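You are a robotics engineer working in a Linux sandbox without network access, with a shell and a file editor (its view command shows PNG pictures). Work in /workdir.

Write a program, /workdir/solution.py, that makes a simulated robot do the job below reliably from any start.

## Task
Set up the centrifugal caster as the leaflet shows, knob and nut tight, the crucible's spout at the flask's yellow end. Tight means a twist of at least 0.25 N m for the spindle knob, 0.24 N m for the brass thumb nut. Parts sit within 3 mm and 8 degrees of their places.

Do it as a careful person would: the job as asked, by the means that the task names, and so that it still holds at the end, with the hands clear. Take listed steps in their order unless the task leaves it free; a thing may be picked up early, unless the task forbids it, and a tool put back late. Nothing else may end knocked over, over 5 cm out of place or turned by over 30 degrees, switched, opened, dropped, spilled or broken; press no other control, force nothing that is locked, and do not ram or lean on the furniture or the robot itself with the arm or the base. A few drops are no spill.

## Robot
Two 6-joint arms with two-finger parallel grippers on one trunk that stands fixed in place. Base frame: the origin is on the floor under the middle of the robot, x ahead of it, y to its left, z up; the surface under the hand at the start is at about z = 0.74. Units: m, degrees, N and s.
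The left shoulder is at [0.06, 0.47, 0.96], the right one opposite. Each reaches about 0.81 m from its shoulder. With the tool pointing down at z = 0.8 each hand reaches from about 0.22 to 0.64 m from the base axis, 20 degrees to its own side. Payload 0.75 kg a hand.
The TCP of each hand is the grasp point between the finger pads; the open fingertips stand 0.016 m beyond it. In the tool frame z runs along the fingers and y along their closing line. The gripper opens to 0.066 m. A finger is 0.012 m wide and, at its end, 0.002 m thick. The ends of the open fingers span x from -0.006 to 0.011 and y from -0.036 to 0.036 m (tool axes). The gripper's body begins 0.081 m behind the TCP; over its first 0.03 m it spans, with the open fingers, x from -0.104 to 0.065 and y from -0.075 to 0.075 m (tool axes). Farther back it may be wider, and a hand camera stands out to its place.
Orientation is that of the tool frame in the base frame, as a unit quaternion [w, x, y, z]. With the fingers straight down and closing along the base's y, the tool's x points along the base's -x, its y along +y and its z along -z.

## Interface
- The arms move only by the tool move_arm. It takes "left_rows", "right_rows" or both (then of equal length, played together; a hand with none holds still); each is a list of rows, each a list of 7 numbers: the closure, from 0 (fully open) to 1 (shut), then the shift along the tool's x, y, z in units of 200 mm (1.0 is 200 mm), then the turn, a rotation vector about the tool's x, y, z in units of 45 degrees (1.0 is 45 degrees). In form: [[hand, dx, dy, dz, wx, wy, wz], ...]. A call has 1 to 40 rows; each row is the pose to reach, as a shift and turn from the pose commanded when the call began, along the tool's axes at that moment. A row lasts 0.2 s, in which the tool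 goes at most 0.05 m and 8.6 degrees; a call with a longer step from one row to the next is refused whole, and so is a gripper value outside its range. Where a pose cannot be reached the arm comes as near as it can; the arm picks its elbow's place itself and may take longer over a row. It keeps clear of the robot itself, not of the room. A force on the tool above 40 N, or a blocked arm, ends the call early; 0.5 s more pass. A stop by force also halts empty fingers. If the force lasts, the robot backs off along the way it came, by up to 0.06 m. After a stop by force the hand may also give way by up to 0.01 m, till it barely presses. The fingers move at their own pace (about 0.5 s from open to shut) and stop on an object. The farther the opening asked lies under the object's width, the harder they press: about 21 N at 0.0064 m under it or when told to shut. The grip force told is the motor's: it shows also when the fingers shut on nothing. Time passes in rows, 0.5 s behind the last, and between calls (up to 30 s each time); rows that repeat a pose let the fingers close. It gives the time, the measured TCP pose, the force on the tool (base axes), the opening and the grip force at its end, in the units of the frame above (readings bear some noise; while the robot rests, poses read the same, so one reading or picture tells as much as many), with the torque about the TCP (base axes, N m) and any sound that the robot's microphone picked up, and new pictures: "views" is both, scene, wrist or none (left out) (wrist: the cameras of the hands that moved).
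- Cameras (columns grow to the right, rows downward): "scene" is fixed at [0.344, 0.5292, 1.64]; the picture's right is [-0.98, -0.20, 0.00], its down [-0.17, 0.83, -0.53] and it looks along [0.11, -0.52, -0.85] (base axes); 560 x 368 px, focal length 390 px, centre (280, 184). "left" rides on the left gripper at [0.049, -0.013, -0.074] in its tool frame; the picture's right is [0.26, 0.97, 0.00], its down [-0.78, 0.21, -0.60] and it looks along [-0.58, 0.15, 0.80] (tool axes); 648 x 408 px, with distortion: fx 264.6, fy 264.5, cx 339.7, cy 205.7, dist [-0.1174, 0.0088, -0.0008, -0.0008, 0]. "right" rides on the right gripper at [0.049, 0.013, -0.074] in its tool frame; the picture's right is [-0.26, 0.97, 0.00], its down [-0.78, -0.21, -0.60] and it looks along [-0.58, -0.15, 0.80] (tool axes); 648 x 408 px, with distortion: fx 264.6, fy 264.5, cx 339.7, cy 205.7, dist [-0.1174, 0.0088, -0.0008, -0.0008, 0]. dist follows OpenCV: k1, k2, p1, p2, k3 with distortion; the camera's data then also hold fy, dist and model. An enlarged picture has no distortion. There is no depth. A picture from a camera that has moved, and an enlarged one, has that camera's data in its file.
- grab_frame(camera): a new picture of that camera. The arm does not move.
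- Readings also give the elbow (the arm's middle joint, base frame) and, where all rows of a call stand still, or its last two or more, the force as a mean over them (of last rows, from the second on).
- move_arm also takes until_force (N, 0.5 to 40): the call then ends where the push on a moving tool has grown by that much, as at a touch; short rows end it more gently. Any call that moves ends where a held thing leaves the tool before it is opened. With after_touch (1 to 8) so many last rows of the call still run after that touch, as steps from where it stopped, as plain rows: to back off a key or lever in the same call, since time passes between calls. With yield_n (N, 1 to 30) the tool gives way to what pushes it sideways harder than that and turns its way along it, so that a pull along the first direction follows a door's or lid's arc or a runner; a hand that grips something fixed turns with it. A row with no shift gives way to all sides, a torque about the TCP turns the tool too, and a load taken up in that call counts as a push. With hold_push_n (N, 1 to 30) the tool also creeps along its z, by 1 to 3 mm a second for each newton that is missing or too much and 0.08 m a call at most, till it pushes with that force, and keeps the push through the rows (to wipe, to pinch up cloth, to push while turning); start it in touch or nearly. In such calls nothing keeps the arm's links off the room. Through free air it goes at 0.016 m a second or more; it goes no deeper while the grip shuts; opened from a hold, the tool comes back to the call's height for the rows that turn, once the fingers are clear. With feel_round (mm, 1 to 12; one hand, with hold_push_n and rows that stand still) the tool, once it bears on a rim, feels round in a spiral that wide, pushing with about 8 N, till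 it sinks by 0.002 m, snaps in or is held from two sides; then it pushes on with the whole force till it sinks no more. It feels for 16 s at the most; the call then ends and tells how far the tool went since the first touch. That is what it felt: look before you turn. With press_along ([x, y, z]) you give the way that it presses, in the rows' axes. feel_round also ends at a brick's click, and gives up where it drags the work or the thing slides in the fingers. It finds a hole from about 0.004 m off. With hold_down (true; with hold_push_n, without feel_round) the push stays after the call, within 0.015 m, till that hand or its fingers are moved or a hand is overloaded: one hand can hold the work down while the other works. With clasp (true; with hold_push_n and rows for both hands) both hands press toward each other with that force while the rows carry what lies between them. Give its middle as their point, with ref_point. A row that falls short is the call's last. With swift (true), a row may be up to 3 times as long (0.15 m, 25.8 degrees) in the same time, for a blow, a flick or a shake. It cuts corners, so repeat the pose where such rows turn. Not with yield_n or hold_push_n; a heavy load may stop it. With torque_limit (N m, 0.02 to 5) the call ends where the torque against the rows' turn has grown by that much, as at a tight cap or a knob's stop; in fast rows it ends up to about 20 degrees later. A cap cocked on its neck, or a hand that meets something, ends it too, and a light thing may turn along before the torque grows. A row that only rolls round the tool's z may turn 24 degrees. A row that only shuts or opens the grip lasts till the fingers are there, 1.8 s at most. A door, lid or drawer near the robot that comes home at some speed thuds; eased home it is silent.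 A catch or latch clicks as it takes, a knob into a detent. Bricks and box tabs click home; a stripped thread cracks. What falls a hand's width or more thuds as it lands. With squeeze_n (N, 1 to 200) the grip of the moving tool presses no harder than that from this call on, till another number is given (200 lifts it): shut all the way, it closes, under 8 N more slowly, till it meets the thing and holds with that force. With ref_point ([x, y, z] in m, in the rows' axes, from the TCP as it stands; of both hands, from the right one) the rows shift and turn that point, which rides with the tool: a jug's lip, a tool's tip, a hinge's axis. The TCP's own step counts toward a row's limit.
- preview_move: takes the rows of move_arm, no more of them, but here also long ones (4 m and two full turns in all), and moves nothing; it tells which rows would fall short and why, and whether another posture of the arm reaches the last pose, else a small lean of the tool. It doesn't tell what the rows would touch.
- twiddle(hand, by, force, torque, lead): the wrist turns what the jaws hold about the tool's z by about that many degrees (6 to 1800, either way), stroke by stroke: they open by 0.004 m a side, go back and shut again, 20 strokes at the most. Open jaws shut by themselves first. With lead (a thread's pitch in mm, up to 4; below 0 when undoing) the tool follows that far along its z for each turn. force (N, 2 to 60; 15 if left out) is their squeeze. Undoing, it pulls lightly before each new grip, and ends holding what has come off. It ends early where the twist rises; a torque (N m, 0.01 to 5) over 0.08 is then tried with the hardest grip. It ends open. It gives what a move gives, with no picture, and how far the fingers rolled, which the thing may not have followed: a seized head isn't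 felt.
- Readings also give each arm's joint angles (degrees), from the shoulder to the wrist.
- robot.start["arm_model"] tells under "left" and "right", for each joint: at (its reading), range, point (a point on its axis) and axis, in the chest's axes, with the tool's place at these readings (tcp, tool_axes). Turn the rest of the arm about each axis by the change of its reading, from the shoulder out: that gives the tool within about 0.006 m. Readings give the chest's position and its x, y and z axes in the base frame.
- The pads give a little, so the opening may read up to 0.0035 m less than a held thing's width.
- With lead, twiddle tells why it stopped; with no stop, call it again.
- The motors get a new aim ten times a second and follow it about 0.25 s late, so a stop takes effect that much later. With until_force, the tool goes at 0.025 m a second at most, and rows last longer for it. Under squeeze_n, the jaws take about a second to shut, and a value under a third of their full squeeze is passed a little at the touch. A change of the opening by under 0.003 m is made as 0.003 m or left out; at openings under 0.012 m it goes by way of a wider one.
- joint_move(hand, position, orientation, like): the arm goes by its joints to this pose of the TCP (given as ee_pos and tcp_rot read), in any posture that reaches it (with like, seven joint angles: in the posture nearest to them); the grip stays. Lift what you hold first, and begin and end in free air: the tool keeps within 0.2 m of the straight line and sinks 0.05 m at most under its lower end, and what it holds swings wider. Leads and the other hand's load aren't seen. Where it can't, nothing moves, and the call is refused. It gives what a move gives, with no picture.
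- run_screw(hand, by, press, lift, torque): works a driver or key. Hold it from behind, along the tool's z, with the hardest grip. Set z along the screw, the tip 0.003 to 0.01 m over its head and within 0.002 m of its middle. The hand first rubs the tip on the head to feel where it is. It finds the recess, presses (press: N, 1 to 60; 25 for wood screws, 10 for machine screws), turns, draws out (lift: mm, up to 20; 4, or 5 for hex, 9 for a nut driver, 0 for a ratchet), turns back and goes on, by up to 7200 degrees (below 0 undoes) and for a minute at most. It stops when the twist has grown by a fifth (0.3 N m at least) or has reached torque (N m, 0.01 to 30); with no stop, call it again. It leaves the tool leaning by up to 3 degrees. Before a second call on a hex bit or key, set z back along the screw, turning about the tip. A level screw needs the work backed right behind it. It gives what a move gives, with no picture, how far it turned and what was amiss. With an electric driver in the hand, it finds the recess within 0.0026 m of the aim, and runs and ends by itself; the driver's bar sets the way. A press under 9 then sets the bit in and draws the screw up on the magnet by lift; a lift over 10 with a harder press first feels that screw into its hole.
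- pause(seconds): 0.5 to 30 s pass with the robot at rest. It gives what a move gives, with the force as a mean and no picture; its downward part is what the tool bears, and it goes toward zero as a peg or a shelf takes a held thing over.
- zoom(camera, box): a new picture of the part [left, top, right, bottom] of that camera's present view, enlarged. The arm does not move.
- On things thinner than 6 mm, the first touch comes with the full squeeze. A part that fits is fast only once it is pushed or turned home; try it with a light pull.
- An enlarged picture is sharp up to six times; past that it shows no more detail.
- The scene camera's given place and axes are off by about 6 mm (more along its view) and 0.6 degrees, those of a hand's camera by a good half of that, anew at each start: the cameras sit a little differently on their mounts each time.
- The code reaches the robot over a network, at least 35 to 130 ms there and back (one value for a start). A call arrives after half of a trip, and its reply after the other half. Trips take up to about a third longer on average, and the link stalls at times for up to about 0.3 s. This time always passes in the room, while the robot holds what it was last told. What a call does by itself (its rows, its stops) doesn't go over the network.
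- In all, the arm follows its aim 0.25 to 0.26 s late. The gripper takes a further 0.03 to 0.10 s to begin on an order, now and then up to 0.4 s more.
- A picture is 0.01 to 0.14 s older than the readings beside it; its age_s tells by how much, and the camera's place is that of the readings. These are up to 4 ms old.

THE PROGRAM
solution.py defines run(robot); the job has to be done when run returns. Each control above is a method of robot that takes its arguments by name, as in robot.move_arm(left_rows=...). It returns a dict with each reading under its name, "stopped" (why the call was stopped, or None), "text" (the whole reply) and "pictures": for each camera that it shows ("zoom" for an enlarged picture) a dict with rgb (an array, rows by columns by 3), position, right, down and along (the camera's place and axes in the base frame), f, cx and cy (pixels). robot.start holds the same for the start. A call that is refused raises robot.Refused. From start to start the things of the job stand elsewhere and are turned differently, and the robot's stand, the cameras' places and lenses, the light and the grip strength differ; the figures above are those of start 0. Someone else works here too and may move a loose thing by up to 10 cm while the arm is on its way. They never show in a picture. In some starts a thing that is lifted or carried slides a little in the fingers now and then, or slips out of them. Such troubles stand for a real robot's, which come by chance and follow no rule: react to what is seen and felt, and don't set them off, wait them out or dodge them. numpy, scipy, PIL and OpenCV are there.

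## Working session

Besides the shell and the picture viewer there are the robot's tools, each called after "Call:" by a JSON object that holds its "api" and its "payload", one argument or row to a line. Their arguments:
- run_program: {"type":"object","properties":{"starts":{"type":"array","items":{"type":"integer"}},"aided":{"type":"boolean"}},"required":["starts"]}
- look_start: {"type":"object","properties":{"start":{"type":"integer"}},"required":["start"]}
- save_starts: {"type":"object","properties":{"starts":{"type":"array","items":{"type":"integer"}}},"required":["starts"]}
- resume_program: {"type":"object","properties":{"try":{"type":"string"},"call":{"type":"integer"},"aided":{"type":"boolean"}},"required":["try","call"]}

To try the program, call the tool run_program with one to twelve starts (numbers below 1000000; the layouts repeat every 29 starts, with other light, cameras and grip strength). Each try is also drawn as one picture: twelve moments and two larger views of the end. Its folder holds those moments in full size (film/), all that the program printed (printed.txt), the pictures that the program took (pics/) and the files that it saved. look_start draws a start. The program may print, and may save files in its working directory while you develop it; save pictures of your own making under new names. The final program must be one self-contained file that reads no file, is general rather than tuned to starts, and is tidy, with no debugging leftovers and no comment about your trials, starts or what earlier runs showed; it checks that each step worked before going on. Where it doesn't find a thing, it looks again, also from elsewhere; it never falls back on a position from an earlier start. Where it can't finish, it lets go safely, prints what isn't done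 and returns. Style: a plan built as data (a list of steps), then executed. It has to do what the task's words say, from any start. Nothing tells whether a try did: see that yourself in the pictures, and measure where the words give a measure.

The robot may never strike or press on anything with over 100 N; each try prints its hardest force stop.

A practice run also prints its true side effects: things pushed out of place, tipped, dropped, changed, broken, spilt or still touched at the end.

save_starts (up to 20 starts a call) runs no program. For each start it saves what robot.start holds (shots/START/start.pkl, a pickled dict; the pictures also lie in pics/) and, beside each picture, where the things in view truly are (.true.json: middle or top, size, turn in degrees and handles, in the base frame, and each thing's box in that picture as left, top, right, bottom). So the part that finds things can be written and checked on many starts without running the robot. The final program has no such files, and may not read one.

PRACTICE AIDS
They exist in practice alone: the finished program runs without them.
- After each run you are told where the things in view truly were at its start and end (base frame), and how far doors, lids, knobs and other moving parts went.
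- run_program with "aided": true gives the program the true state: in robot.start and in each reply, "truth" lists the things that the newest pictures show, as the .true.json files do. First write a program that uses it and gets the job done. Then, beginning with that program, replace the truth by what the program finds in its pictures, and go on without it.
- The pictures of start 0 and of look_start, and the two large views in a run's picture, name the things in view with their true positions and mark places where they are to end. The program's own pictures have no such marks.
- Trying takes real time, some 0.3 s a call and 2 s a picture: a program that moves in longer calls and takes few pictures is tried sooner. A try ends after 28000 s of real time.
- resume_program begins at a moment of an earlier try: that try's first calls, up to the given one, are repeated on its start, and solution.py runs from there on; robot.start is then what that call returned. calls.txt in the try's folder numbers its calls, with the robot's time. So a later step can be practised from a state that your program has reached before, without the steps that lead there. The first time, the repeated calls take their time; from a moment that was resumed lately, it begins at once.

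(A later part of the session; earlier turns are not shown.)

```bash
cd /workdir; cat src/c_parts.py src/g_place.py
```

```text
# ------------------------------------------------------------------ the caster's parts and the gripper

def add_pin(shape, x, y, r, z0, z1):
    return shape.lathe([(r, z0), (r, z1 - 1.3), (r - 1, z1)], x, y, 16)


def base_shape():
    s = Shape(3)
    s.loft([oblong(e - 79.7, 79.7 - e, e - 69.7, 69.7 - e, z, 3 - 0.9 * e) for e, z in
            ((2.5, 0), (0.75, 0.75), (0, 2.5), (0, 7.5), (0.75, 9.25), (2.5, 10))], soft=range(6))
    s.lathe([(61.8, 10), (60.5, 42.2), (59.7, 44.8), (48, 49.7)], soft=(1, 2, 3))
    s.spacing = 1.5
    s.lathe([(35.8, 49.7), (35.8, 61.7)], sides=32, soft=(0,))
    s.spacing = 1
    s.lathe([(5.5, 62), (5.5, 69), (5, 70.5)], sides=16, soft=(1, 2))
    for x, y, z in oblong(-67.2, 67.2, -57.3, 57.3, 11):
        s.mark(circle(3.8, z, x, y, 16))
    return add_pin(add_pin(s, 0, 0, 4.7, 69, 100), 24, 0, 3, 62, 71)


def arm_shape():
    s = Shape(3).box(-150, 182, -20, 20, 0, 12).box(177, 182, -20, 20, 12, 66)
    s.spacing = 1
    s.mark(circle(6.2, 12)).mark(circle(3.5, 12, 24, 0, 24))
    for x, y in ((52, 0), (84, 0), (142, 11), (142, -11)):
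        add_pin(s, x, y, 3, 12, 19)
    return add_pin(s, -120, 0, 4, 12, 64.5)


def disc_shape(r, top, hole, sides=48, boss=0):
    s = Shape().lathe([(r, boss), (r, top)], sides=sides).mark(circle(hole, top))
    return s.lathe([(r / 2, 0), (r / 2, boss)], drawn=False) if boss else s


def carriage_shape():
    s = Shape().box(-31.8, 31.8, -24.8, 24.8, 0.3, 15.8)
    s.solids = []
    s.box(-31.8, 31.8, -24.8, 24.8, 0, 8, drawn=False)
    for a in (-1, 1):
        s.box(*sorted((a * 27.5, a * 31.8)), -24.8, 24.8, 0, 15.8, drawn=False)
        s.box(-31.8, 31.8, *sorted((a * 20.5, a * 24.8)), 0, 15.8, drawn=False)
        s.mark(circle(3.6, 8.2, a * 16, 0, 20))
    return s.mark(oblong(-27.5, 27.5, -20.5, 20.5, 15.8)).mark(oblong(-27.2, 27.2, -20.2, 20.2, 8.2))


def cradle_shape():
    s = Shape().box(-20, 20, -9.6, 9.6, 0, 8, drawn=False)
    for a in (-1, 1):
        s.loft([[(x, a * y, z) for y, z in ((9.6, 0), (28, 0), (28, 24.3), (26, 24.3), (9.6, 8))]
                for x in (-20, 20)], crease=20)
        s.mark(circle(3.8, 8, 0, a * 11, 20))
        s.line((a * 20, -9.6, 8), (a * 20, 9.6, 8), UP, (a, 0, 0))
        s.line((a * 20, -9.6, 0), (a * 20, 9.6, 0), -UP, (a, 0, 0))
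    seam = np.isclose(abs(s.edges[:, 1]), 9.6 * MM) & (s.edges[:, 2] < 7.99 * MM)
    s.edges = s.edges[~seam]
    return s


def crucible_shape():
    s = Shape().loft([oblong(e - 25.7, 26.9 - e, e - 19.2, 19.2 - e, z, 11.2 - e / 2) for e, z in
                      ((2.2, 1), (0, 5), (0, 34), (1.8, 36))], soft=range(4))
    s.mark(oblong(-20.3, 21.5, -13.1, 13.1, 36.1, 6)).mark(circle(3.6, 41, 0, 26.1, 16)[:, [2, 0, 1]], (1, 0, 0))
    return s.loft([circle(r, x, 0, 26.1, 24)[:, [2, 0, 1]] for r, x in ((8.1, 26), (8.1, 39), (6, 41))], soft=range(3))


def flask_shape():
    def ring(r, x):
        return circle(r, x, 0, 25, 48)[:, [2, 0, 1]]

    s = Shape().loft([ring(25, -29.8), ring(25, 29.8)])
    for x in (-27.7, -20.5):
        for a, b in zip(ring(25.1, x), np.roll(ring(25.1, x), -1, 0)):
            outward = unit((a + b) / 2 - (x, 0, 25))
            s.line(a, b, outward, outward)
    return s.mark(ring(23.5, -29.8), (-1, 0, 0)).mark(ring(23.5, 29.8), (1, 0, 0))


@lru_cache(None)
def jaws_shape(gap):
    s = Shape()
    for a in (-1, 1):
        def at(x, y, z):
            return x, a * (gap / 2 + y), z

        s.loft([[at(x0, y0, z), at(x1, y0, z), at(x1, y1, z), at(x0, y1, z)] for x0, x1, y0, y1, z in
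                ((-1.3, 8.7, 0, 1.4, 14.9), (-19, 17.9, 4.9, 23.7, -34))])
        for x in (-9.1, 8.4):
            s.line(at(2, 1.75, -2.4), at(x, 4.9, -34), (0, -a, 0), (0, -a, 0))
        s.loft([[at(x0, 5, z), at(x1, 5, z), at(x2, 10, z), at(x2, y, z), at(x0, y, z)] for x0, x1, x2, y, z in
                ((-19, 18, 19, 24, -34), (-22, 22, 28, 40, -46), (-26, 25, 33, 40, -66))], drawn=False)
    return s


def gripper_shape():
    s = Shape(10).box(-28, 28, -75, 75, -111, -68).box(-30, 30, -30, 30, -200, -111)
    return s.box(-120, -28, -25, 25, -135, -78).box(28, 65, -27, 27, -100, -72)


# tint: log brightness, red over green and green over blue, against the bench.
# patch: middle, length and width of what has that tint, in mm. symmetry: like positions in a turn.
Kind = namedtuple("Kind", "shape tint patch symmetry mass")
GREEN, RED, YELLOW, BLUE = (-0.3, -0.21, 0.1), (-0.45, 0.7, 0.04), (0.0, 0.2, 0.85), (-0.55, -0.32, -0.35)
BLACK, GREY, WHITE = (-0.75, 0.0, -0.03), (-0.15, 0.0, -0.02), (0.4, 0.04, 0.05)
ROUND = 48
KINDS = {
    "base": Kind(base_shape(), GREEN, (0, 0, 20, 160, 140), 1, 0.0),
    "arm": Kind(arm_shape(), GREEN, (16, 0, 10, 332, 42), 1, 0.55),
    "collar": Kind(disc_shape(16, 10, 5.5), GREY, (0, 0, 8, 30, 30), ROUND, 0.05),
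    "knob": Kind(disc_shape(21, 20, 5.3, 8, 6), BLACK, (0, 0, 16, 38, 38), 8, 0.03),
    "large weight": Kind(disc_shape(26, 12, 4.6), RED, (0, 0, 10, 46, 46), ROUND, 0.2),
    "small weight": Kind(disc_shape(20, 12, 4.6), RED, (0, 0, 10, 36, 36), ROUND, 0.12),
    "nut": Kind(disc_shape(15.5, 14, 4.3, 12, 4), YELLOW, (0, 0, 12, 28, 28), 12, 0.05),
    "carriage": Kind(carriage_shape(), BLACK, (0, 0, 10, 64, 50), 2, 0.05),
    "cradle": Kind(cradle_shape(), BLUE, (0, 0, 14, 40, 56), 2, 0.05),
    "crucible": Kind(crucible_shape(), WHITE, (2, 0, 32, 54, 38), 1, 0.05),
    "flask": Kind(flask_shape(), YELLOW, (-24, 0, 45, 9, 44), 1, 0.2),
}
GRIPPER, FOREARM_SHAPE = gripper_shape(), Shape(20).box(-250, 25, -30, 30, -28, 28)
FLASK_REST = Shape(8).box(-35, 35, -36, 36, 0, 12)
LEAFLET = Shape(15).loft([[(-4, y, 0), (195, y, 0), (165, y, 275), (134, y, 275)] for y in (-222, 222)])


# ------------------------------------------------------------------ what is where

FLASK_ON_REST = 6 * MM
VIEWS = [(0.36, 0.10), (0.22, 0.12), (0.47, 0.15), (0.52, 0.30), (0.36, 0.32), (0.22, 0.33),
         (0.29, 0.02), (0.42, 0.23), (0.29, 0.22), (0.56, 0.42), (0.42, 0.45)]


def resting_height(body):
    return BENCH + FLASK_ON_REST * (body.name == "flask")


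class Workplace:
    """The two hands and all that they have seen."""

    def __init__(self, robot):
        self.robot, self.hands = robot, [Hand(robot, side) for side in ("left", "right")]
        self.base, self.rotor, self.rest, self.leaflet, self.loose = None, None, None, None, []
        self.lost, self.obstacles, self.misgrasps = [], [], Counter()

    def things(self):
        return [body for body in [self.base, self.rotor, self.rest, self.leaflet] + self.loose + self.obstacles
                if body and not body.held]

    def screens(self, hand):
        return [hand.jaws()] + [body for body in [hand.held] + self.things() if body and body not in self.obstacles]

    def miss(self, part, hand):
        """Take in that a part is no longer where it was thought to be."""
        if part.held:
            hand.empty()
        self.loose.remove(part)
        self.lost.append(part)

    # -------------------------------------------------------------- moving clear of things

    def gap_around(self, T, shape, skip=None, far=0.02):
        """The room between a shape at T and the things."""
        skin = apply(T, shape.skin)
        low, high = skin.min(0), skin.max(0)
        for thing in self.things():
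            theirs, their_low, their_high = thing.extent()
            if thing is not skip and max(*(low - their_high), *(their_low - high)) < far:
                far = thing.shape.distance(apply(inv(thing.T), skin), far)
                far = shape.distance(apply(inv(T), theirs), far)
        return far

    def headroom(self, points):
        """The room over the bench and over low things that may stand beside the parts."""
        return (points[:, 2] - BENCH - 0.045 * (abs(points[:, 1] - self.base.T[1, 3]) > 0.41)).min()

    def clearance(self, hand, T, opening, skip=None):
        """The room around the fingers, and around the rest of the gripper and the forearm."""
        fingers = self.gap_around(T, jaws_shape(round(opening / MM)), skip)
        q = joints_for(hand.shoulder, T)
        forearm = self.gap_around(pose(wrist_of(T), rz(q[0]) @ ry(q[1] + q[2] - np.pi / 2)), FOREARM_SHAPE)
        return fingers, min(self.gap_around(T, GRIPPER, skip), forearm, self.headroom(apply(T, GRIPPER.skin)))

    def crossing(self, hand, start, goal):
        """Poses from one to the other that are in reach, turning either way round, or None."""
        spin = Rotation.from_matrix(goal[:3, :3] @ start[:3, :3].T).as_quat()
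        short = wrap(2 * np.arctan2(spin[2], spin[3]))
        for angle in (short, short - np.copysign(2 * np.pi, short)):
            rest = rotvec((rz(angle) @ start[:3, :3]).T @ goal[:3, :3])
            count = int(max(norm(wrist_of(goal) - wrist_of(start)) / 0.03, (abs(angle) + norm(rest)) / (6 * DEG))) + 2
            poses = [pose(wrist_of(start) * (1 - t) + wrist_of(goal) * t, rz(angle * t) @ start[:3, :3] @ turn(rest * t))
                     @ pose(UP * HAND) for t in np.linspace(0, 1, count)]
            path = np.array([hand.readings_for(T) for T in poses])
            if (abs(np.clip(path, *JOINT_RANGE) - path)[1:, 3:] == 0).all() and abs(np.diff(path, axis=0)).max() < 1:
                return poses
        if not hand.held:
            first, last = hand.readings_for(start), hand.readings_for(goal)
            return [hand.true_pose(q) for q in np.linspace(first, last, int(abs(last - first).max() / (5 * DEG)) + 2)]

    def passes(self, hand, T, room):
        jaws = jaws_shape(round(hand.gap / MM))
        if min(*self.clearance(hand, T, hand.gap), self.headroom(apply(T, jaws.corners))) < room \
                or hand.trunk_room(hand.readings_for(T)) < 4 * MM:
            return False
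        if not hand.held:
            return True
        skin = apply(T @ hand.held.T, hand.held.shape.skin)
        return min(self.gap_around(T @ hand.held.T, hand.held.shape), self.headroom(skin),
                   np.maximum(skin[:, 0] - TRUNK_FRONT, skin[:, 2] - TRUNK_TOP).min() + 0.01) >= room

    def travel(self, hand, goal):
        """Up, across at the lowest height that clears everything, and down to the goal."""
        for other in self.hands:
            if other is not hand and goal is not hand.home and norm((other.T - other.home)[:3, 3]) > 0.06:
                self.travel(other, other.home)
        start = hand.T
        for height in np.arange(min(start[2, 3], goal[2, 3]), 1.12, 0.02):
            ends = [raised(T, max(0, height - T[2, 3])) for T in (start, goal)]
            poses = self.crossing(hand, *ends)
            if poses and (not self.base or all(self.passes(hand, T, 0.016) for T in poses)):
                down = np.linspace(ends[1][2, 3] - goal[2, 3], 0, int((ends[1][2, 3] - goal[2, 3]) / 0.02) + 2)
                if hand.held:
                    hand.follow(hand.line(ends[0]))
                across = poses[1:] if hand.held else hand.line(ends[0], 0.03) + poses
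                hand.follow(across + [raised(goal, dz) for dz in down])
                return
        raise Trouble(f"the {hand.side} hand has no clear way")

    def set_jaws(self, hand, opening):
        """Open or close the empty fingers, once they have risen clear of things."""
        for _ in range(3 if self.base and opening != hand.opening else 0):
            if self.gap_around(hand.T, hand.jaws().shape) < 0.012:
                hand.rise(0.02, 0.01)
        hand.grip(opening)

    # -------------------------------------------------------------- looking

    def measure(self, hand, picture, free, reach, start=None):
        """Fit the bodies and the hand's pose to a picture; keep the result if the first body fits."""
        bodies, before = list(free), {body: body.T for body in free}
        carrier, covariance = fit([picture], hand.T, slack(8, 8, 2.5, 2.5), free, self.screens(hand), reach, start)
        first = bodies[0]
        if first in self.loose and first.kind.symmetry == 1:
            wrong = first.support < 0.48 or marks_support(picture, carrier, first, self.screens(hand)) < 0.42
        else:
            wrong = first.support < (0.55 if first in self.loose else 0.5)
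        if wrong or first.seen < 40:
            for body in bodies:
                body.T = before[body]
            return False
        hand.learn(carrier, 6 * covariance[:6, :6] + np.diag(slack(0.1, 0.1, 0.05, 0.05) ** 2))
        change = covariance[6:, :6] @ np.linalg.solve(covariance[:6, :6], between(carrier, hand.T))
        for body, x in zip(bodies, change.reshape(-1, 6)):
            body.T = body.T @ step(x)
        return True

    def look(self, hand, free, doubt, focus=None):
        """Look closely at the first of these bodies, which may seem off by `doubt`, and at what is held."""
        target = next(iter(free))
        focus = apply(target.T, target.shape.corners) if focus is None else focus
        points = apply(inv(hand.T), focus)
        if hand.held:
            near = apply(hand.held.T, hand.held.shape.skin)
            points = np.vstack([points, near[norm(near) < 0.07]])
        picture = hand.picture(points, doubt + 3 * MM)
        if hand.held:
            self.find_held(hand, picture)
        expected, middle = target.T, focus.mean(0)
        ray = middle - (hand.T @ hand.mount)[:3, 3]
        start = None
        if doubt > 3 * MM:
            spins = (0,) if target.kind.symmetry == ROUND or doubt < 8 * MM else (-4 * DEG, 0, 4 * DEG)
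            depths = np.linspace(-doubt, doubt, 2 * int(doubt / norm(ray) * 25) + 3) * 0.7
            snap(picture, hand.T, target, [pose(middle + unit(ray) * depth, rz(spin)) @ pose(-middle) @ expected
                                           for depth, spin in product(depths, spins)], self.screens(hand), doubt)
            if target.name == "arm" and target in self.loose:
                slide_along(picture, hand.T, target, self.screens(hand), doubt)
            start, target.T = expected @ inv(target.T) @ hand.T, expected
        depths = apply(in_camera(picture, hand.T, target), outline(picture, hand.T, target, most=100)[0])[:, 2]
        return self.measure(hand, picture, free, 3.5 * MM * picture.f / np.median([*depths, norm(ray)]), start)

    def find_held(self, hand, picture):
        """Measure how the part sits in the fingers, where it may have slid or swung."""
        part, screens = hand.held, self.screens(hand)
        if not hand.holds():
            raise Trouble(f"the {part.name} is not in the fingers")
        if not in_sight(picture, hand.T, part, screens, 0.35):
            return
        before, swings = part.T, [(0,), (-6, -3, 3, 6), (-24, -18, -12), (12, 18, 24)]
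        settle(picture, hand.T, part, [[pose(PAD, ry(a * DEG)) @ pose(-PAD) @ before for a in group] for group in swings],
               screens, 8 * MM)
        if part.support < 0.4:
            part.T = before
            raise Trouble(f"the {part.name} does not show in the fingers")

    def sight(self, hand, part, doubt):
        """Look closely at a part that lies on the bench, or at the stretch of it near the fingers."""
        skin = apply(part.T, part.shape.skin)
        away = norm(skin - hand.T[:3, 3])
        free = {part: slack(15, 0.2, 0.1, 8 * (part.kind.symmetry < ROUND))}
        return self.look(hand, free, doubt, skin[away < np.hypot(away.min(), 0.08)])

    # -------------------------------------------------------------- searching

    def search(self, hand, picture, name):
        """The thing of this name that the picture shows and a closer look confirms, or None."""
        screens, kind, found = self.screens(hand), KINDS[name], []
        view = PlanView(picture, hand.T, [body for body in screens if body is not self.rest])
        if self.base:
            view.seen &= (abs(GRID - self.base.T[:2, 3] + (0.1, 0)) < (0.38, 0.45)).all(-1)
        for poses in view.guesses(kind, 8):
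            body = Body(name, poses[0])
            score = snap(picture, hand.T, body, [raised(T, resting_height(body) - BENCH) for T in poses], screens, 0.01)
            if score > (0.25 if kind.tint == GREEN else 0.42) and share_seen(picture, hand.T, body, screens) > 0.6:
                found.append((score, body))
        for _, body in sorted(found, key=lambda guess: -guess[0])[:3]:
            close = hand.picture(apply(inv(hand.T) @ body.T, body.shape.corners), 0.012)
            if self.confirm(hand, close, body, screens, view.bench):
                return body, close
        return None, None

    def confirm(self, hand, picture, body, screens, bench):
        """Whether the body, as it is or turned to look much alike, has the picture's edges and its own tint."""
        marked, results = body.kind.symmetry == 1 and body.name != "base", []
        alike = body.shape.end_for_end if marked else pose(R=rz(np.pi / 2))
        for guess in [body.T, body.T @ alike][:1 + (body.kind.symmetry <= 2)]:
            snap(picture, hand.T, body, [guess @ pose(R=rz(a * DEG)) for a in (-6, -3, -1.5, 0, 1.5, 3, 6)],
                 screens, 0.012)
            if body.name == "arm":
                fit([picture], hand.T, slack(), {body: slack(8, 8, 1, 4)}, screens, 14)
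                slide_along(picture, hand.T, body, screens, 0.08)
            for reach in (14, 7):
                fit([picture], hand.T, slack(), {body: slack(8, 8, 3, 4)}, screens, reach)
            marks = np.nan_to_num(marks_support(picture, hand.T, body, screens)) if marked else 1
            results.append((marks, body.support, body.T))
        marks, body.support, body.T = max(results, key=lambda result: result[0] + result[1])
        x, y, z, length, width = np.array(body.kind.patch) * MM
        spots = [(x + a * length, y + b * width, z) for a, b in product(np.linspace(-0.42, 0.42, 8), repeat=2)]
        uv = picture.project(apply(in_camera(picture, hand.T, body), spots))
        u, v = uv[picture.shows(uv)].astype(int).T
        tinted = (likeness(picture.tone[v, u] @ TINT.T - bench, body.kind.tint) > 0.2).sum() > 0.25 * len(spots)
        lies = abs(body.T[2, 3] - resting_height(body)) < (0.025 if self.base else 0.07) and tilt_of(body.T) < 12 * DEG
        return marks > 0.5 and body.support > (0.45 if body.name == "arm" else 0.6) and tinted and lies

    def views(self, near=None):
        """The hands' places for a look at the bench; those that show the point `near` come first."""
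        views = [(hand, pose((x, y * hand.sign, 1.02), DOWN)) for some in (VIEWS[:3], VIEWS[3:6], VIEWS[6:])
                 for hand in self.hands for x, y in some]
        return views if near is None else sorted(views, key=lambda view: norm(view[1][:2, 3] + (0.08, 0) - near[:2]))

    def views_of(self, hand, spot):
        """The hand's places for a look at a spot from its own side."""
        heading = np.arctan2(*(spot - hand.shoulder)[1::-1])
        views = [pose((*spot[:2], 0.98), rz(heading + aside * DEG)) @ pose((-back, 0, 0), tool_turn(0, 0.4))
                 for back, aside in ((0.08, 0), (0.1, 15), (0.1, -15), (0.13, 0), (0.16, 0), (0.2, 0))]
        return [(hand, view) for view in views if hand.strain(view) < np.inf]

    def hands_by(self, spot):
        return sorted(self.hands, key=lambda hand: norm(hand.shoulder - spot))

    def pictures(self, views):
        """Go to one view after another and give the hand with its picture."""
        for hand, view in views:
            self.set_jaws(hand, WIDEST)
            self.travel(hand, view)
            if hand.mount is not hand.told_mount or hand.calibrate():
                yield hand, hand.picture()

    def find_base(self):
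        """Find the caster's base, and set the readings of both hands right by it."""
        for finder, picture in self.pictures(self.views()):
            rough, _ = self.search(finder, picture, "base")
            if rough and all(self.orient(hand, rough.T[:3, 3]) for hand in self.hands_by(rough.T[:3, 3])):
                return
            self.base = None
        raise Trouble("the caster's base is not to be seen")

    def orient(self, hand, spot):
        """Look at the base from the hand's own side. The first hand to see it fixes its pose."""
        for _, picture in self.pictures(self.views_of(hand, spot)):
            known, self.base = self.base, None
            seen, close = self.search(hand, picture, "base")
            self.base = known or seen and self.base_with_pin(hand, seen.T)
            if seen and self.base:
                ends = round(wrap(yaw_of(self.base.T) - yaw_of(seen.T)) / np.pi)
                start = self.base.T @ inv(seen.T @ pose(R=rz(ends * np.pi))) @ hand.T
                if self.measure(hand, close, {self.base: slack()}, 6, start):
                    return True
            self.base = known
        return False

    def base_with_pin(self, hand, T):
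        """The base seen at T, put level and square on the bench and turned as its drive pin shows, or None."""
        ends = [T, T @ pose(R=rz(np.pi))]
        hub = hand.picture(apply(inv(hand.T) @ T, circle(36, 66) * MM))
        contrasts = np.array([pin_contrast(hub, hand, end) for end in ends])
        if not contrasts.max() > 2 * contrasts.min():
            return None
        T = ends[contrasts.argmax()]
        skew = wrap(yaw_of(T), np.pi / 2)
        square = flattened(T) @ pose(R=rz(-skew * (abs(skew) < 10 * DEG)))
        return Body("base", flattened(pose(wrist_of(hand.T) - wrist_of(square @ inv(T) @ hand.T)) @ square))

    def survey(self, names, near=None):
        """Look from one place after another till these things are found. Gives what is still missing."""
        names = list(names)
        for hand, picture in self.pictures(self.views(near) if names else ()):
            if share_seen(picture, hand.T, self.base, self.screens(hand)) > 0.5:
                self.look(hand, {self.base: slack()}, 0.015)
            for name in list(names):
                body, _ = self.search(hand, picture, name)
                if body and self.take_in(body, (hand.T @ hand.mount)[:3, 3]):
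                    names.remove(name)
            if not names:
                break
        return names

    def take_in(self, body, eye):
        """Put a part that an eye has seen on the bench, unless a known thing is there."""
        ray = body.T[:3, 3] - eye
        body.T = pose(eye + ray * (resting_height(body) - eye[2]) / ray[2], rz(yaw_of(body.T)))
        if self.gap_around(body.T, body.shape, self.rest) < -5 * MM or \
                any(norm((body.T - other.T)[:3, 3]) < 0.02 for other in self.loose):
            return False
        self.loose.append(body)
        if body.name == "flask" and not self.rest:
            self.rest = Body("rest", flattened(body.T), shape=FLASK_REST)
        return True

    def find_leaflet(self):
        """Find the leaflet's stand with the scene camera, which the known things set right."""
        scene = self.robot.start["pictures"]["scene"]
        camera, pictures = camera_pose(scene), [Picture(scene)]
        for hand in self.hands:
            self.travel(hand, hand.home)
            picture = Picture(self.robot.grab_frame(camera="scene")["pictures"]["scene"])
            _, uv, normal = map(np.vstack, zip(*[outline(picture, camera, body, (), 80) for body in self.things()]))
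            picture.centre = picture.centre + best_shift(picture, uv, normal, 16, 1)[0]
            pictures.append(picture)
        score, T = leaflet_in(pictures, camera, self.base)
        if score < 0.25:
            raise Trouble("the leaflet is not to be seen")
        self.leaflet = Body("leaflet", T, shape=LEAFLET)
```

```bash
cd /workdir; cat src/h_grasp.py src/f_find.py
```

```text
# ------------------------------------------------------------------ choosing grasps

# Where the fingers take a part, in its own frame (mm, degrees): the place of the pads, the headings that
# they may lean toward, the part's width there, the least height of a fingertip, the opening to come with,
# the cants to choose from, and a cost.
Pinch = namedtuple("Pinch", "at headings width tip opening cants cost")
LEVEL, CANTED = (0,), (0, -7, 7)
PINCHES = {
    "arm": [Pinch((24, 0, 0), (0, 180), 40, 1, 54, (0, -4, 4, -8, 8), 0)],
    "collar": [Pinch((0, 0, 0), (0,), 32, 1.5, 52, LEVEL, 0)],
    "knob": [Pinch((0, 0, 0), (22.5,), 41, 5, 58, LEVEL, 0)],
    "large weight": [Pinch((0, 0, 0), (0,), 52, 1.5, 66, LEVEL, 0)],
    "small weight": [Pinch((0, 0, 0), (0,), 40, 1.5, 58, LEVEL, 0)],
    "nut": [Pinch((0, 0, 0), (15,), 30.5, 3, 48, LEVEL, 0)],
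    "carriage": [Pinch((0, 0, 0), (0,), 49.6, 2, 66, CANTED, 0), Pinch((29.6, 0, 0), (90, -90), 4.3, 10, 15, LEVEL, 1.5)],
    "cradle": [Pinch((0, 0, 0), (0,), 56, 5, 66, CANTED, 0), Pinch((0, 14, 0), (90, -90), 40, 2, 50, LEVEL, 0.5)],
    "crucible": [Pinch((2, 0, 20), (0, 180), 38, 12, 56, CANTED, 0)]
    + [Pinch((0.6, 14.5 * side, 17), (-90 * side,), 52.6, 11, 66, LEVEL, 2) for side in (-1, 1)],
    "flask": [Pinch((0, 0, 22), (0, 180), 50, 8, 66, (0, -8, 8, -16, 16, -22, 22), 0)],
}
# For sliding alone: the arm by its end plate or its rod, a disc with the shut fingertips in its hole.
DRAGS = {name: [Pinch((0.8, 0, 0), (0,), 0, KINDS[name].shape.corners[:, 2].max() / MM - 3.5, 0, CANTED, 2)]
         for name in ("collar", "knob", "large weight", "small weight", "nut")}
DRAGS["arm"] = [Pinch((179.5, 0, 0), (90, -90), 5, 22, 24, LEVEL, 2),
                Pinch((-120, 0, 0), (0, 90, 180, -90), 8, 20, 26, LEVEL, 2)]
PAD = np.array([3.5, 0, 10]) * MM
TO_EDGE = 0.275  # from the caster's spindle to the front of the bench that it is bolted to
LEANS = np.arange(-24, 49, 4) * DEG
Grasp = namedtuple("Grasp", "G width opening cost slant")
Move = namedtuple("Move", "cost hand grasp goal")
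NO_MOVE = Move(np.inf, None, None, None)


def grasp_for(pinch, heading, lean, cant=0.0):
    """G is the tool's pose in the part's frame."""
    R = tool_turn(heading, lean, cant)
    tips = oblong(-1.3, 8.7, -pinch.opening / 2, pinch.opening / 2, 15) @ R.T
    at = np.maximum(pinch.at - R @ PAD / MM, (-np.inf, -np.inf, pinch.tip - tips[:, 2].min()))
    cost = pinch.cost + ((lean / DEG - 10) / 30) ** 2 + 1.5 * (cant / DEG / max(*pinch.cants, 1)) ** 2
    return Grasp(pose(at * MM, R), pinch.width * MM, pinch.opening * MM, cost, 0.0)


@lru_cache(None)
def grasps(name, sliding):
    def clear(grasp):
        skin, jaws = apply(inv(grasp.G), shape.skin), jaws_shape(round(release_opening(grasp) / MM))
        return min(GRIPPER.distance(skin), shape.distance(apply(grasp.G, GRIPPER.skin))) > 4 * MM \
            and (jaws.distance(skin) > MM or not grasp.width)

    shape, pinches = KINDS[name].shape, PINCHES[name] + DRAGS.get(name, []) * sliding
    return list(filter(clear, (grasp_for(pinch, heading * DEG, lean, cant * DEG) for pinch in pinches
                               for heading, lean, cant in product(pinch.headings, LEANS, pinch.cants)
                               if pinch.width or lean > 22 * DEG)))


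def release_opening(grasp):
    return min(grasp.opening, grasp.width + 0.01)


def backed(T, grasp, height):
    """The tool's pose at this height on its way to a part at T: straight down, or slanting under the arm."""
    tool = T @ grasp.G
    return pose(height * UP + min(height, 0.06) * grasp.slant * unit(tool[:3, 0] * (1, 1, 0))) @ tool


def strain_at(hand, grasp, T, lift=0.04, load=0.0, taking=False):
    """The strain with a part at T and above it. The heavy arm may be tipped a little on its way onto the spindle."""
    on_bench = T[2, 3] < BENCH + 0.03
    for angle in np.arange(0, -13, -2.5) if load > HEAVY and not (taking or on_bench) else (0,):
        tool = hand.tipped(T @ grasp.G, T[:3, 3], angle * DEG) if angle else T @ grasp.G
        strain = hand.strain(tool, load, taking and on_bench)
        if strain < np.inf:
            strain = max(strain, hand.strain(raised(tool, lift), load))
        if strain < np.inf:
            break
    return strain - angle


def stances(hand, part, grasp, T, taking, lift=0.04, below=np.inf):
    """The poses like T in which the hand reaches the part with this grasp, by their cost."""
    count = min(part.kind.symmetry, 24)
    alike = [T @ pose(R=rz(2 * np.pi * k / count)) for k in range(count)]
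    costs = [(strain_at(hand, grasp, A, lift, part.load, taking), A) for A in alike]
    return sorted((stance for stance in costs if stance[0] < below), key=itemgetter(0))


def crowding(place, hand, part, grasp, T, taking):
    """The cost of tight room and a blocked view on the way to a part at T; infinite where there is no way."""
    fingers, body, lifting = 1.0, 1.0, taking and T[2, 3] < BENCH + 0.03
    overlap = max(0, -place.gap_around(T, part.shape, part)) if lifting else 0
    for height in (0.001 if taking else 0.004, *np.arange(0.02, max(0.07, BENCH + 0.13 - T[2, 3]), 0.02)):
        tool = backed(T, grasp, height)
        fingers, body = np.minimum((fingers, body), place.clearance(
            hand, tool, grasp.opening if taking else release_opening(grasp), part))
        if lifting and height > 0.01:
            fingers = min(fingers, place.gap_around(tool @ inv(grasp.G), part.shape, part) + overlap + 2 * MM)
        if fingers < 0.5 * MM or body < 3 * MM:
            return np.inf
    hidden = 0.0
    if place.rotor:
        on_arm, (x, y, z) = inv(place.rotor.T) @ T, 0.7 * part.shape.corners.max(0)
        eye = (on_arm @ grasp.G @ hand.mount)[:3, 3]
        hidden = place.rotor.shape.hides(eye, apply(on_arm, oblong(-x, x, -y, y, z)), 0).mean()
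    return max(0, 2 - body / 0.008) ** 2 + max(0, 1.25 - fingers / 0.004) ** 2 + 6 * hidden ** 2


def roomiest(place, hand, part, grasp, options, taking):
    """Of these stances the cheapest: its cost, the part's pose and the grasp, made slanting or narrow if need be."""
    best = np.inf, None, grasp
    slants = (0, 0.6, 1.4) if taking and place.rotor else (0,)
    openings = [grasp.opening] + [release_opening(grasp)] * (taking and release_opening(grasp) < grasp.opening)
    for (cost, T), slant, (narrow, opening) in product(options, slants, enumerate(openings)):
        if cost + slant + narrow < best[0]:
            varied = grasp._replace(slant=slant, opening=opening)
            cost += slant + narrow + crowding(place, hand, part, varied, T, taking)
            best = min(best, (cost, T, varied), key=itemgetter(0))
    return best


def moves(place, part, start, goal, lift=0.04):
    """The ways to take a part from `start` to `goal` in one grasp, cheapest first. Either may be None."""
    def estimates(hand, grasp):
        """Ever closer lower bounds of the cost, and with the last one the move."""
        cost = grasp.cost + place.misgrasps[part.name, hand, grasp.width]
        yield cost, None
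        ends = [(0, None)] if goal is None else stances(hand, part, grasp, goal, False, lift)
        begins = ends and ([(0, None)] if start is None else stances(hand, part, grasp, start, True))
        yield cost + (0.5 * begins[0][0] + ends[0][0] if begins else np.inf), None
        putting, end, _ = (0, None, None) if goal is None else roomiest(place, hand, part, grasp, ends, False)
        yield cost + putting + 0.5 * begins[0][0], None
        taking, begin, grasp = (0, None, grasp) if start is None else roomiest(place, hand, part, grasp, begins, True)
        alike = np.eye(4) if begin is None else inv(start) @ begin
        cost += putting + 0.5 * taking
        yield cost, Move(cost, hand, grasp._replace(G=alike @ grasp.G), None if goal is None else end @ inv(alike))

    queue = [(0, number, None, estimates(*choice))
             for number, choice in enumerate(product(place.hands, grasps(part.name, part.sliding)))]
    while queue and queue[0][0] < np.inf:
        _, number, move, further = heappop(queue)
        if move:
            yield move
        else:
            cost, move = next(further)
            heappush(queue, (cost, number, move, further))


def free_poses(place, part):
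    """Poses on the open bench, clear of the things, the arm's place and the bench's edge, each with a cost."""
    taken = np.ones(GRID.shape[:2], np.uint8)
    for thing in [thing for thing in place.things() if thing is not part] + [Body("arm", place.base.T)]:
        cells = (apply(thing.T, thing.shape.corners)[:, 1::-1] - GRID[0, 0, ::-1]) / CELL
        cv2.fillConvexPoly(taken, cv2.convexHull(cells.astype(np.int32)), 0)
    room = cv2.distanceTransform(taken, cv2.DIST_L2, 5) * CELL
    x, y = place.base.T[:2, 3]
    room[(GRID[..., 0] < max(0.2, x - TO_EDGE + 0.01)) | (GRID[..., 0] > x + 0.07) | (abs(GRID[..., 1] - y) > 0.36)] = 0
    yaws = np.arange(0, 2 * np.pi / part.kind.symmetry - 0.01, np.pi / (12 if part.name == "arm" else 6))
    poses = []
    for spot, yaw in product(GRID[::8, ::10][room[::8, ::10] > 0.03], yaws):
        T = pose((*spot, BENCH), rz(yaw))
        cells = ((apply(T, part.shape.skin)[:, :2] - GRID[0, 0]) / CELL).astype(int)
        least = room[tuple(np.clip(cells, 0, np.array(room.shape) - 1).T)].min()
        brink = max(0, x - TO_EDGE + 0.11 - spot[0])
        if least > 8 * MM and brink < 0.06:
            poses.append(((max(0, 0.04 - least) / 0.02) ** 2 + (brink / 0.03) ** 2 + 2 * norm(spot - part.T[:2, 3]), T))
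    return poses


def best_move(place, part, start, goal, lift=0.04):
    return next(moves(place, part, start, goal, lift), NO_MOVE)


def pickups(place, part, most=24):
    return list(islice(moves(place, part, part.T, None), most))


def stopover(place, part, firsts, then=NO_MOVE, toward=None):
    """The best move, with one of the `firsts` grasps, to a free place: one where the move `then` can begin,
    or one that is nearer to the hand `toward`."""
    options = free_poses(place, part) if firsts else []
    if toward:
        options = [(cost + 20 * abs(norm(T[:2, 3] - toward.shoulder[:2]) - 0.45), T) for cost, T in options
                   if norm((T - part.T)[:3, 3]) > 0.04]
    elif part.name == "flask" and place.rest:
        options = [(cost + 2, T) for cost, T in options]
        options += [(0, raised(place.rest.T @ pose(R=rz(a)), FLASK_ON_REST)) for a in (0, np.pi)]
    best = NO_MOVE
    for cost, T in sorted(options, key=itemgetter(0)):
        if then.hand and cost < best.cost:
            stands = stances(then.hand, part, then.grasp, T, True, below=best.cost - cost)
            cost += roomiest(place, then.hand, part, then.grasp, stands, True)[0]
        for taking, hand, grasp, _ in firsts:
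            extra = cost + taking - firsts[0].cost
            if extra < best.cost:
                stands = [(strain, A) for strain, A in stances(hand, part, grasp, T, False, below=best.cost - extra)
                          if hand.gets_to(A @ grasp.G)]
                putting, end, _ = roomiest(place, hand, part, grasp, stands, False)
                best = min(best, Move(extra + putting - 0.3, hand, grasp, end), key=itemgetter(0))
    return best


def slide_for(place, part):
    """The move that slides a part over the bench toward the shoulder, away from the trunk and from other things."""
    def awkward(T):
        at = apply(T, middle)
        reach = norm(at[:2] - hand.shoulder[:2])
        return max(reach, 0.5) + 2 * max(0, 0.29 - at[0]) - place.gap_around(T, part.shape, part)

    def clear(T):
        x, y, _ = T[:3, 3] - place.base.T[:3, 3]
        return (x > 0.06 - TO_EDGE or T[0, 3] > part.T[0, 3]) and (abs(y) < 0.3 or y * (T - part.T)[1, 3] < 0) \
            and place.gap_around(T, part.shape, part) > least \
            and strain_at(hand, grasp, T) + crowding(place, hand, part, grasp, T, False) < np.inf

    part.sliding, middle = True, np.array(PINCHES[part.name][0].at) * MM
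    firsts, best = pickups(place, part), NO_MOVE
    part.sliding, least = False, min(8 * MM, place.gap_around(part.T, part.shape, part) - MM)
    for (cost, hand, grasp, _), way, spin in product(firsts[::6], np.arange(16) * np.pi / 8, (0, -2, 2, -4, 4)):
        pivot, last = (part.T @ grasp.G)[:3, 3], awkward(part.T)
        arm = (pivot - apply(part.T, middle)) * (1, 1, 0)
        trail = np.cross(arm, rz(way)[:, 0])[2] / (arm @ arm + 0.008) + spin * (norm(arm) < 0.05)
        for distance in np.arange(1, 10) * 0.012:
            T = pose(pivot + rz(way)[:, 0] * distance, rz(trail * distance)) @ pose(-pivot) @ part.T
            if awkward(T) > last - 2 * MM or not clear(T):
                break
            last = awkward(T)
            best = min(best, Move(0.2 * cost + 0.1 * abs(spin) + 100 * last, hand, grasp, T), key=itemgetter(0))
    return best


# ------------------------------------------------------------------ finding things on the bench

CELL = 2.5 * MM
GRID = np.stack(np.meshgrid(np.arange(0.1, 0.85, CELL), np.arange(-0.65, 0.65, CELL), indexing="ij"), -1)
TINT = np.array([[1 / 3, 1 / 3, 1 / 3], [1, -1, 0], [0, 1, -1]], np.float32)


def flattened(T, z=BENCH):
    return pose((T[0, 3], T[1, 3], z), rz(yaw_of(T)))


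def covered(picture, carrier, bodies):
    """The pixels that these bodies take up, and a little more."""
    mask = np.zeros(picture.rgb.shape[:2], np.uint8)
    for body in bodies:
        for solid in body.shape.solids:
            corners = apply(in_camera(picture, carrier, body), solid.corners)
            if corners[:, 2].max() > 0.02:
                cv2.fillConvexPoly(mask, cv2.convexHull(picture.project(corners).astype(np.int32)), 1)
    return cv2.dilate(mask, np.ones((5, 5), np.uint8)) > 0


def likeness(tints, tint):
    leeway = np.array([0.28, 0.05 + 0.25 * abs(tint[1]), 0.05 + 0.25 * abs(tint[2])], np.float32)
    return np.exp(-0.5 * (((tints - np.float32(tint)) / leeway) ** 2).sum(-1))


class PlanView:
    """A picture laid out on the bench as tints, without what the `known` bodies take up."""

    def __init__(self, picture, carrier, known):
        camera = carrier @ picture.mount
        self.eye = camera[:3, 3]
        points = apply(inv(camera), np.dstack([GRID, np.full(GRID.shape[:2], BENCH)]))
        uv = picture.project(points).astype(np.float32)
        free = cv2.remap(np.uint8(~covered(picture, carrier, known)), uv, None, cv2.INTER_NEAREST) > 0
        self.seen = free & picture.shows(uv) & (norm(GRID - self.eye[:2]) < 1.5 * (self.eye[2] - BENCH))
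        tints = cv2.remap(picture.tone, uv, None, cv2.INTER_LINEAR) @ TINT.T
        plain = self.seen & (norm(tints[..., 1:]) < 0.15) & (tints[..., 0] > 4.4)
        self.bench = np.median(tints[plain], 0) if plain.any() else np.float32([5, 0, 0])
        self.tints = (tints - self.bench) * self.seen[..., None]
        around = cv2.medianBlur(np.uint8((self.tints[..., 0] * 100 + 128).clip(0, 255)), 41) / 100 - 1.28
        self.odd = 1 - np.exp(-((self.tints[..., 0] - around) / 0.1) ** 2 - (norm(self.tints[..., 1:]) / 0.1) ** 2)

    def guesses(self, kind, most=4):
        """For each patch that has the tint and size of this kind, the poses that would explain it."""
        middle, (length, width) = np.array(kind.patch[:3]) * MM, np.array(kind.patch[3:]) * MM
        nearer = 1 - middle[2] / (self.eye[2] - BENCH)
        like = np.float32(likeness(self.tints, kind.tint) * self.odd - 0.25) * self.seen
        count = int(np.ceil((120 if length > 0.2 else 36) / kind.symmetry))
        yaws = np.arange(count) * 2 * np.pi / kind.symmetry / count
        half = int((np.hypot(length, width) / 2 + 0.02) / CELL / nearer)
        cells = np.stack(np.mgrid[-half:half + 1, -half:half + 1], -1) * CELL * nearer
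        scores = []
        for yaw in yaws:
            out = (abs(cells @ rz(yaw)[:2, :2]) - (length / 2, width / 2)).max(-1)
            inner, ring = out <= 0, (out > 3 * MM) & (out < 14 * MM)
            scores.append(cv2.filter2D(like, -1, np.float32(inner / inner.sum() - ring / ring.sum())))
        best = np.max(scores, 0)
        for _ in range(most):
            cell = np.unravel_index(best.argmax(), best.shape)
            if best[cell] < 0.15:
                return
            spot = np.r_[self.eye[:2] + (GRID[cell] - self.eye[:2]) * nearer, BENCH + middle[2]]
            yield [pose(spot, rz(yaw)) @ pose(-middle) for yaw, score in zip(yaws, scores)
                   if score[cell] > 0.75 * best[cell]]
            best[norm(GRID - GRID[cell]) < 0.02 + width / 2] = 0


def snap(picture, carrier, body, poses, screens, reach):
    """Give the body the best of these poses, shifted by up to `reach` onto the picture's edges."""
    best, camera = (-1.0, poses[0]), carrier @ picture.mount
    for T in poses:
        body.T = T
        points, uv, normal = outline(picture, carrier, body, screens, 120)
        if len(points) > 15:
            scale = picture.f / np.median(apply(in_camera(picture, carrier, body), points)[:, 2])
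            shift, score = best_shift(picture, uv, normal, reach * scale, max(1, round(1.4 * MM * scale)))
            axes = picture.mount if body.held else camera
            if score > best[0]:
                best = score, pose(axes[:3, :2] @ shift / scale) @ body.T
    body.T = best[1]
    return best[0]


def settle(picture, carrier, body, groups, screens, reach):
    """Fit a body as it is, then from the best of each group of poses, till it fits well; keep the best."""
    results = []
    for poses in [None] + groups:
        if poses:
            snap(picture, carrier, body, poses, screens, reach)
        for span in (20, 8) if poses else (8, 20, 8):
            fit([picture], carrier, slack(), {body: slack(2, 2, 3, 3 * (body.kind.symmetry < ROUND))}, screens, span)
            results.append((body.support * in_sight(picture, carrier, body, screens), body.T))
            if results[-1][0] > 0.85 and span < 20:
                break
        body.support, body.T = max(results, key=itemgetter(0))
        if body.support > 0.75:
            return


def slide_along(picture, carrier, body, screens, reach):
    """Shift a long body along itself till its marks lie on the picture's edges."""
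    marks = Body(body.name, body.T, shape=body.shape.marks)
    snap(picture, carrier, marks, [body.T @ pose((x, 0, 0)) for x in np.arange(-reach, reach, 3 * MM)], screens, 2 * MM)
    body.T = marks.T


def marks_support(picture, carrier, body, screens):
    """How much of what tells a part's ends apart is in the picture; not a number where that is hidden."""
    marks = Body(body.name, body.T, shape=body.shape.marks)
    fit([picture], carrier, slack(), {marks: slack(0.5, 0.5)}, [other for other in screens if other is not body], 4)
    return marks.support if marks.seen > 12 else np.nan


def share_seen(picture, carrier, body, screens):
    eye = inv(in_camera(picture, carrier, body))[:3, 3]
    facing = body.shape.facing(eye)[:, :3]
    whole = (~body.shape.hides(eye, facing, -0.15 * MM)).sum()
    return len(outline(picture, carrier, body, screens, len(facing))[0]) / max(whole, 1)


def in_sight(picture, carrier, body, screens, share=0.3):
    """Whether enough of a part shows to measure it; of the long arm a stretch will do."""
    if body.name == "arm":
        return len(outline(picture, carrier, body, screens)[0]) > 120
    return share_seen(picture, carrier, body, screens) > share


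def pin_contrast(picture, hand, T):
    """How uneven the picture is on the hub where a base at T would have its drive pin."""
    pin, hub, spindle = (covered(picture, hand.T, [Body("pin", T, shape=add_pin(Shape(), *sizes))])
                         for sizes in ((24, 0, 3.5, 62, 71), (0, 0, 32, 60.7, 62), (0, 0, 7.5, 62, 102)))
    tones = picture.blurred(1.0).mean(2)[pin & hub & ~spindle & ~covered(picture, hand.T, [hand.jaws()])]
    return tones.std() + 0.01 if len(tones) > 0.3 * pin.sum() else np.nan


def leaflet_in(pictures, camera, base):
    """The upright sheet behind the base whose outline the pictures show best: its score and pose."""
    maps = np.max([picture.edge_maps(1) for picture in pictures], 0)
    corners = np.array([(0, -210, 3), (0, 210, 3), (132, 210, 265), (132, -210, 265)]) * MM
    sides = np.linspace(corners, np.roll(corners, -1, 0), 20, axis=1)
    spots = base.T[:3, 3] + np.mgrid[0.07:0.36:0.005, -0.3:0.3:0.005, 0:1].reshape(3, -1).T
    results = []
    for yaw in np.arange(-30, 31, 1.5) * DEG:
        uv = pictures[-1].project(apply(inv(camera), spots[:, None, None] + sides @ rz(yaw).T))
        du, dv = np.moveaxis(uv[:, :, -1:] - uv[:, :, :1], -1, 0)
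        shown = pictures[-1].shows(uv)
        u, v = np.moveaxis((uv + 0.5).astype(int) * shown[..., None], -1, 0)
        scores = (maps[np.round(np.arctan2(du, -dv) * 8 / np.pi).astype(int) % 8, v, u] * shown).mean((1, 2))
        results.append((scores.max(), pose(spots[scores.argmax()], rz(yaw))))
    return max(results, key=itemgetter(0))
```

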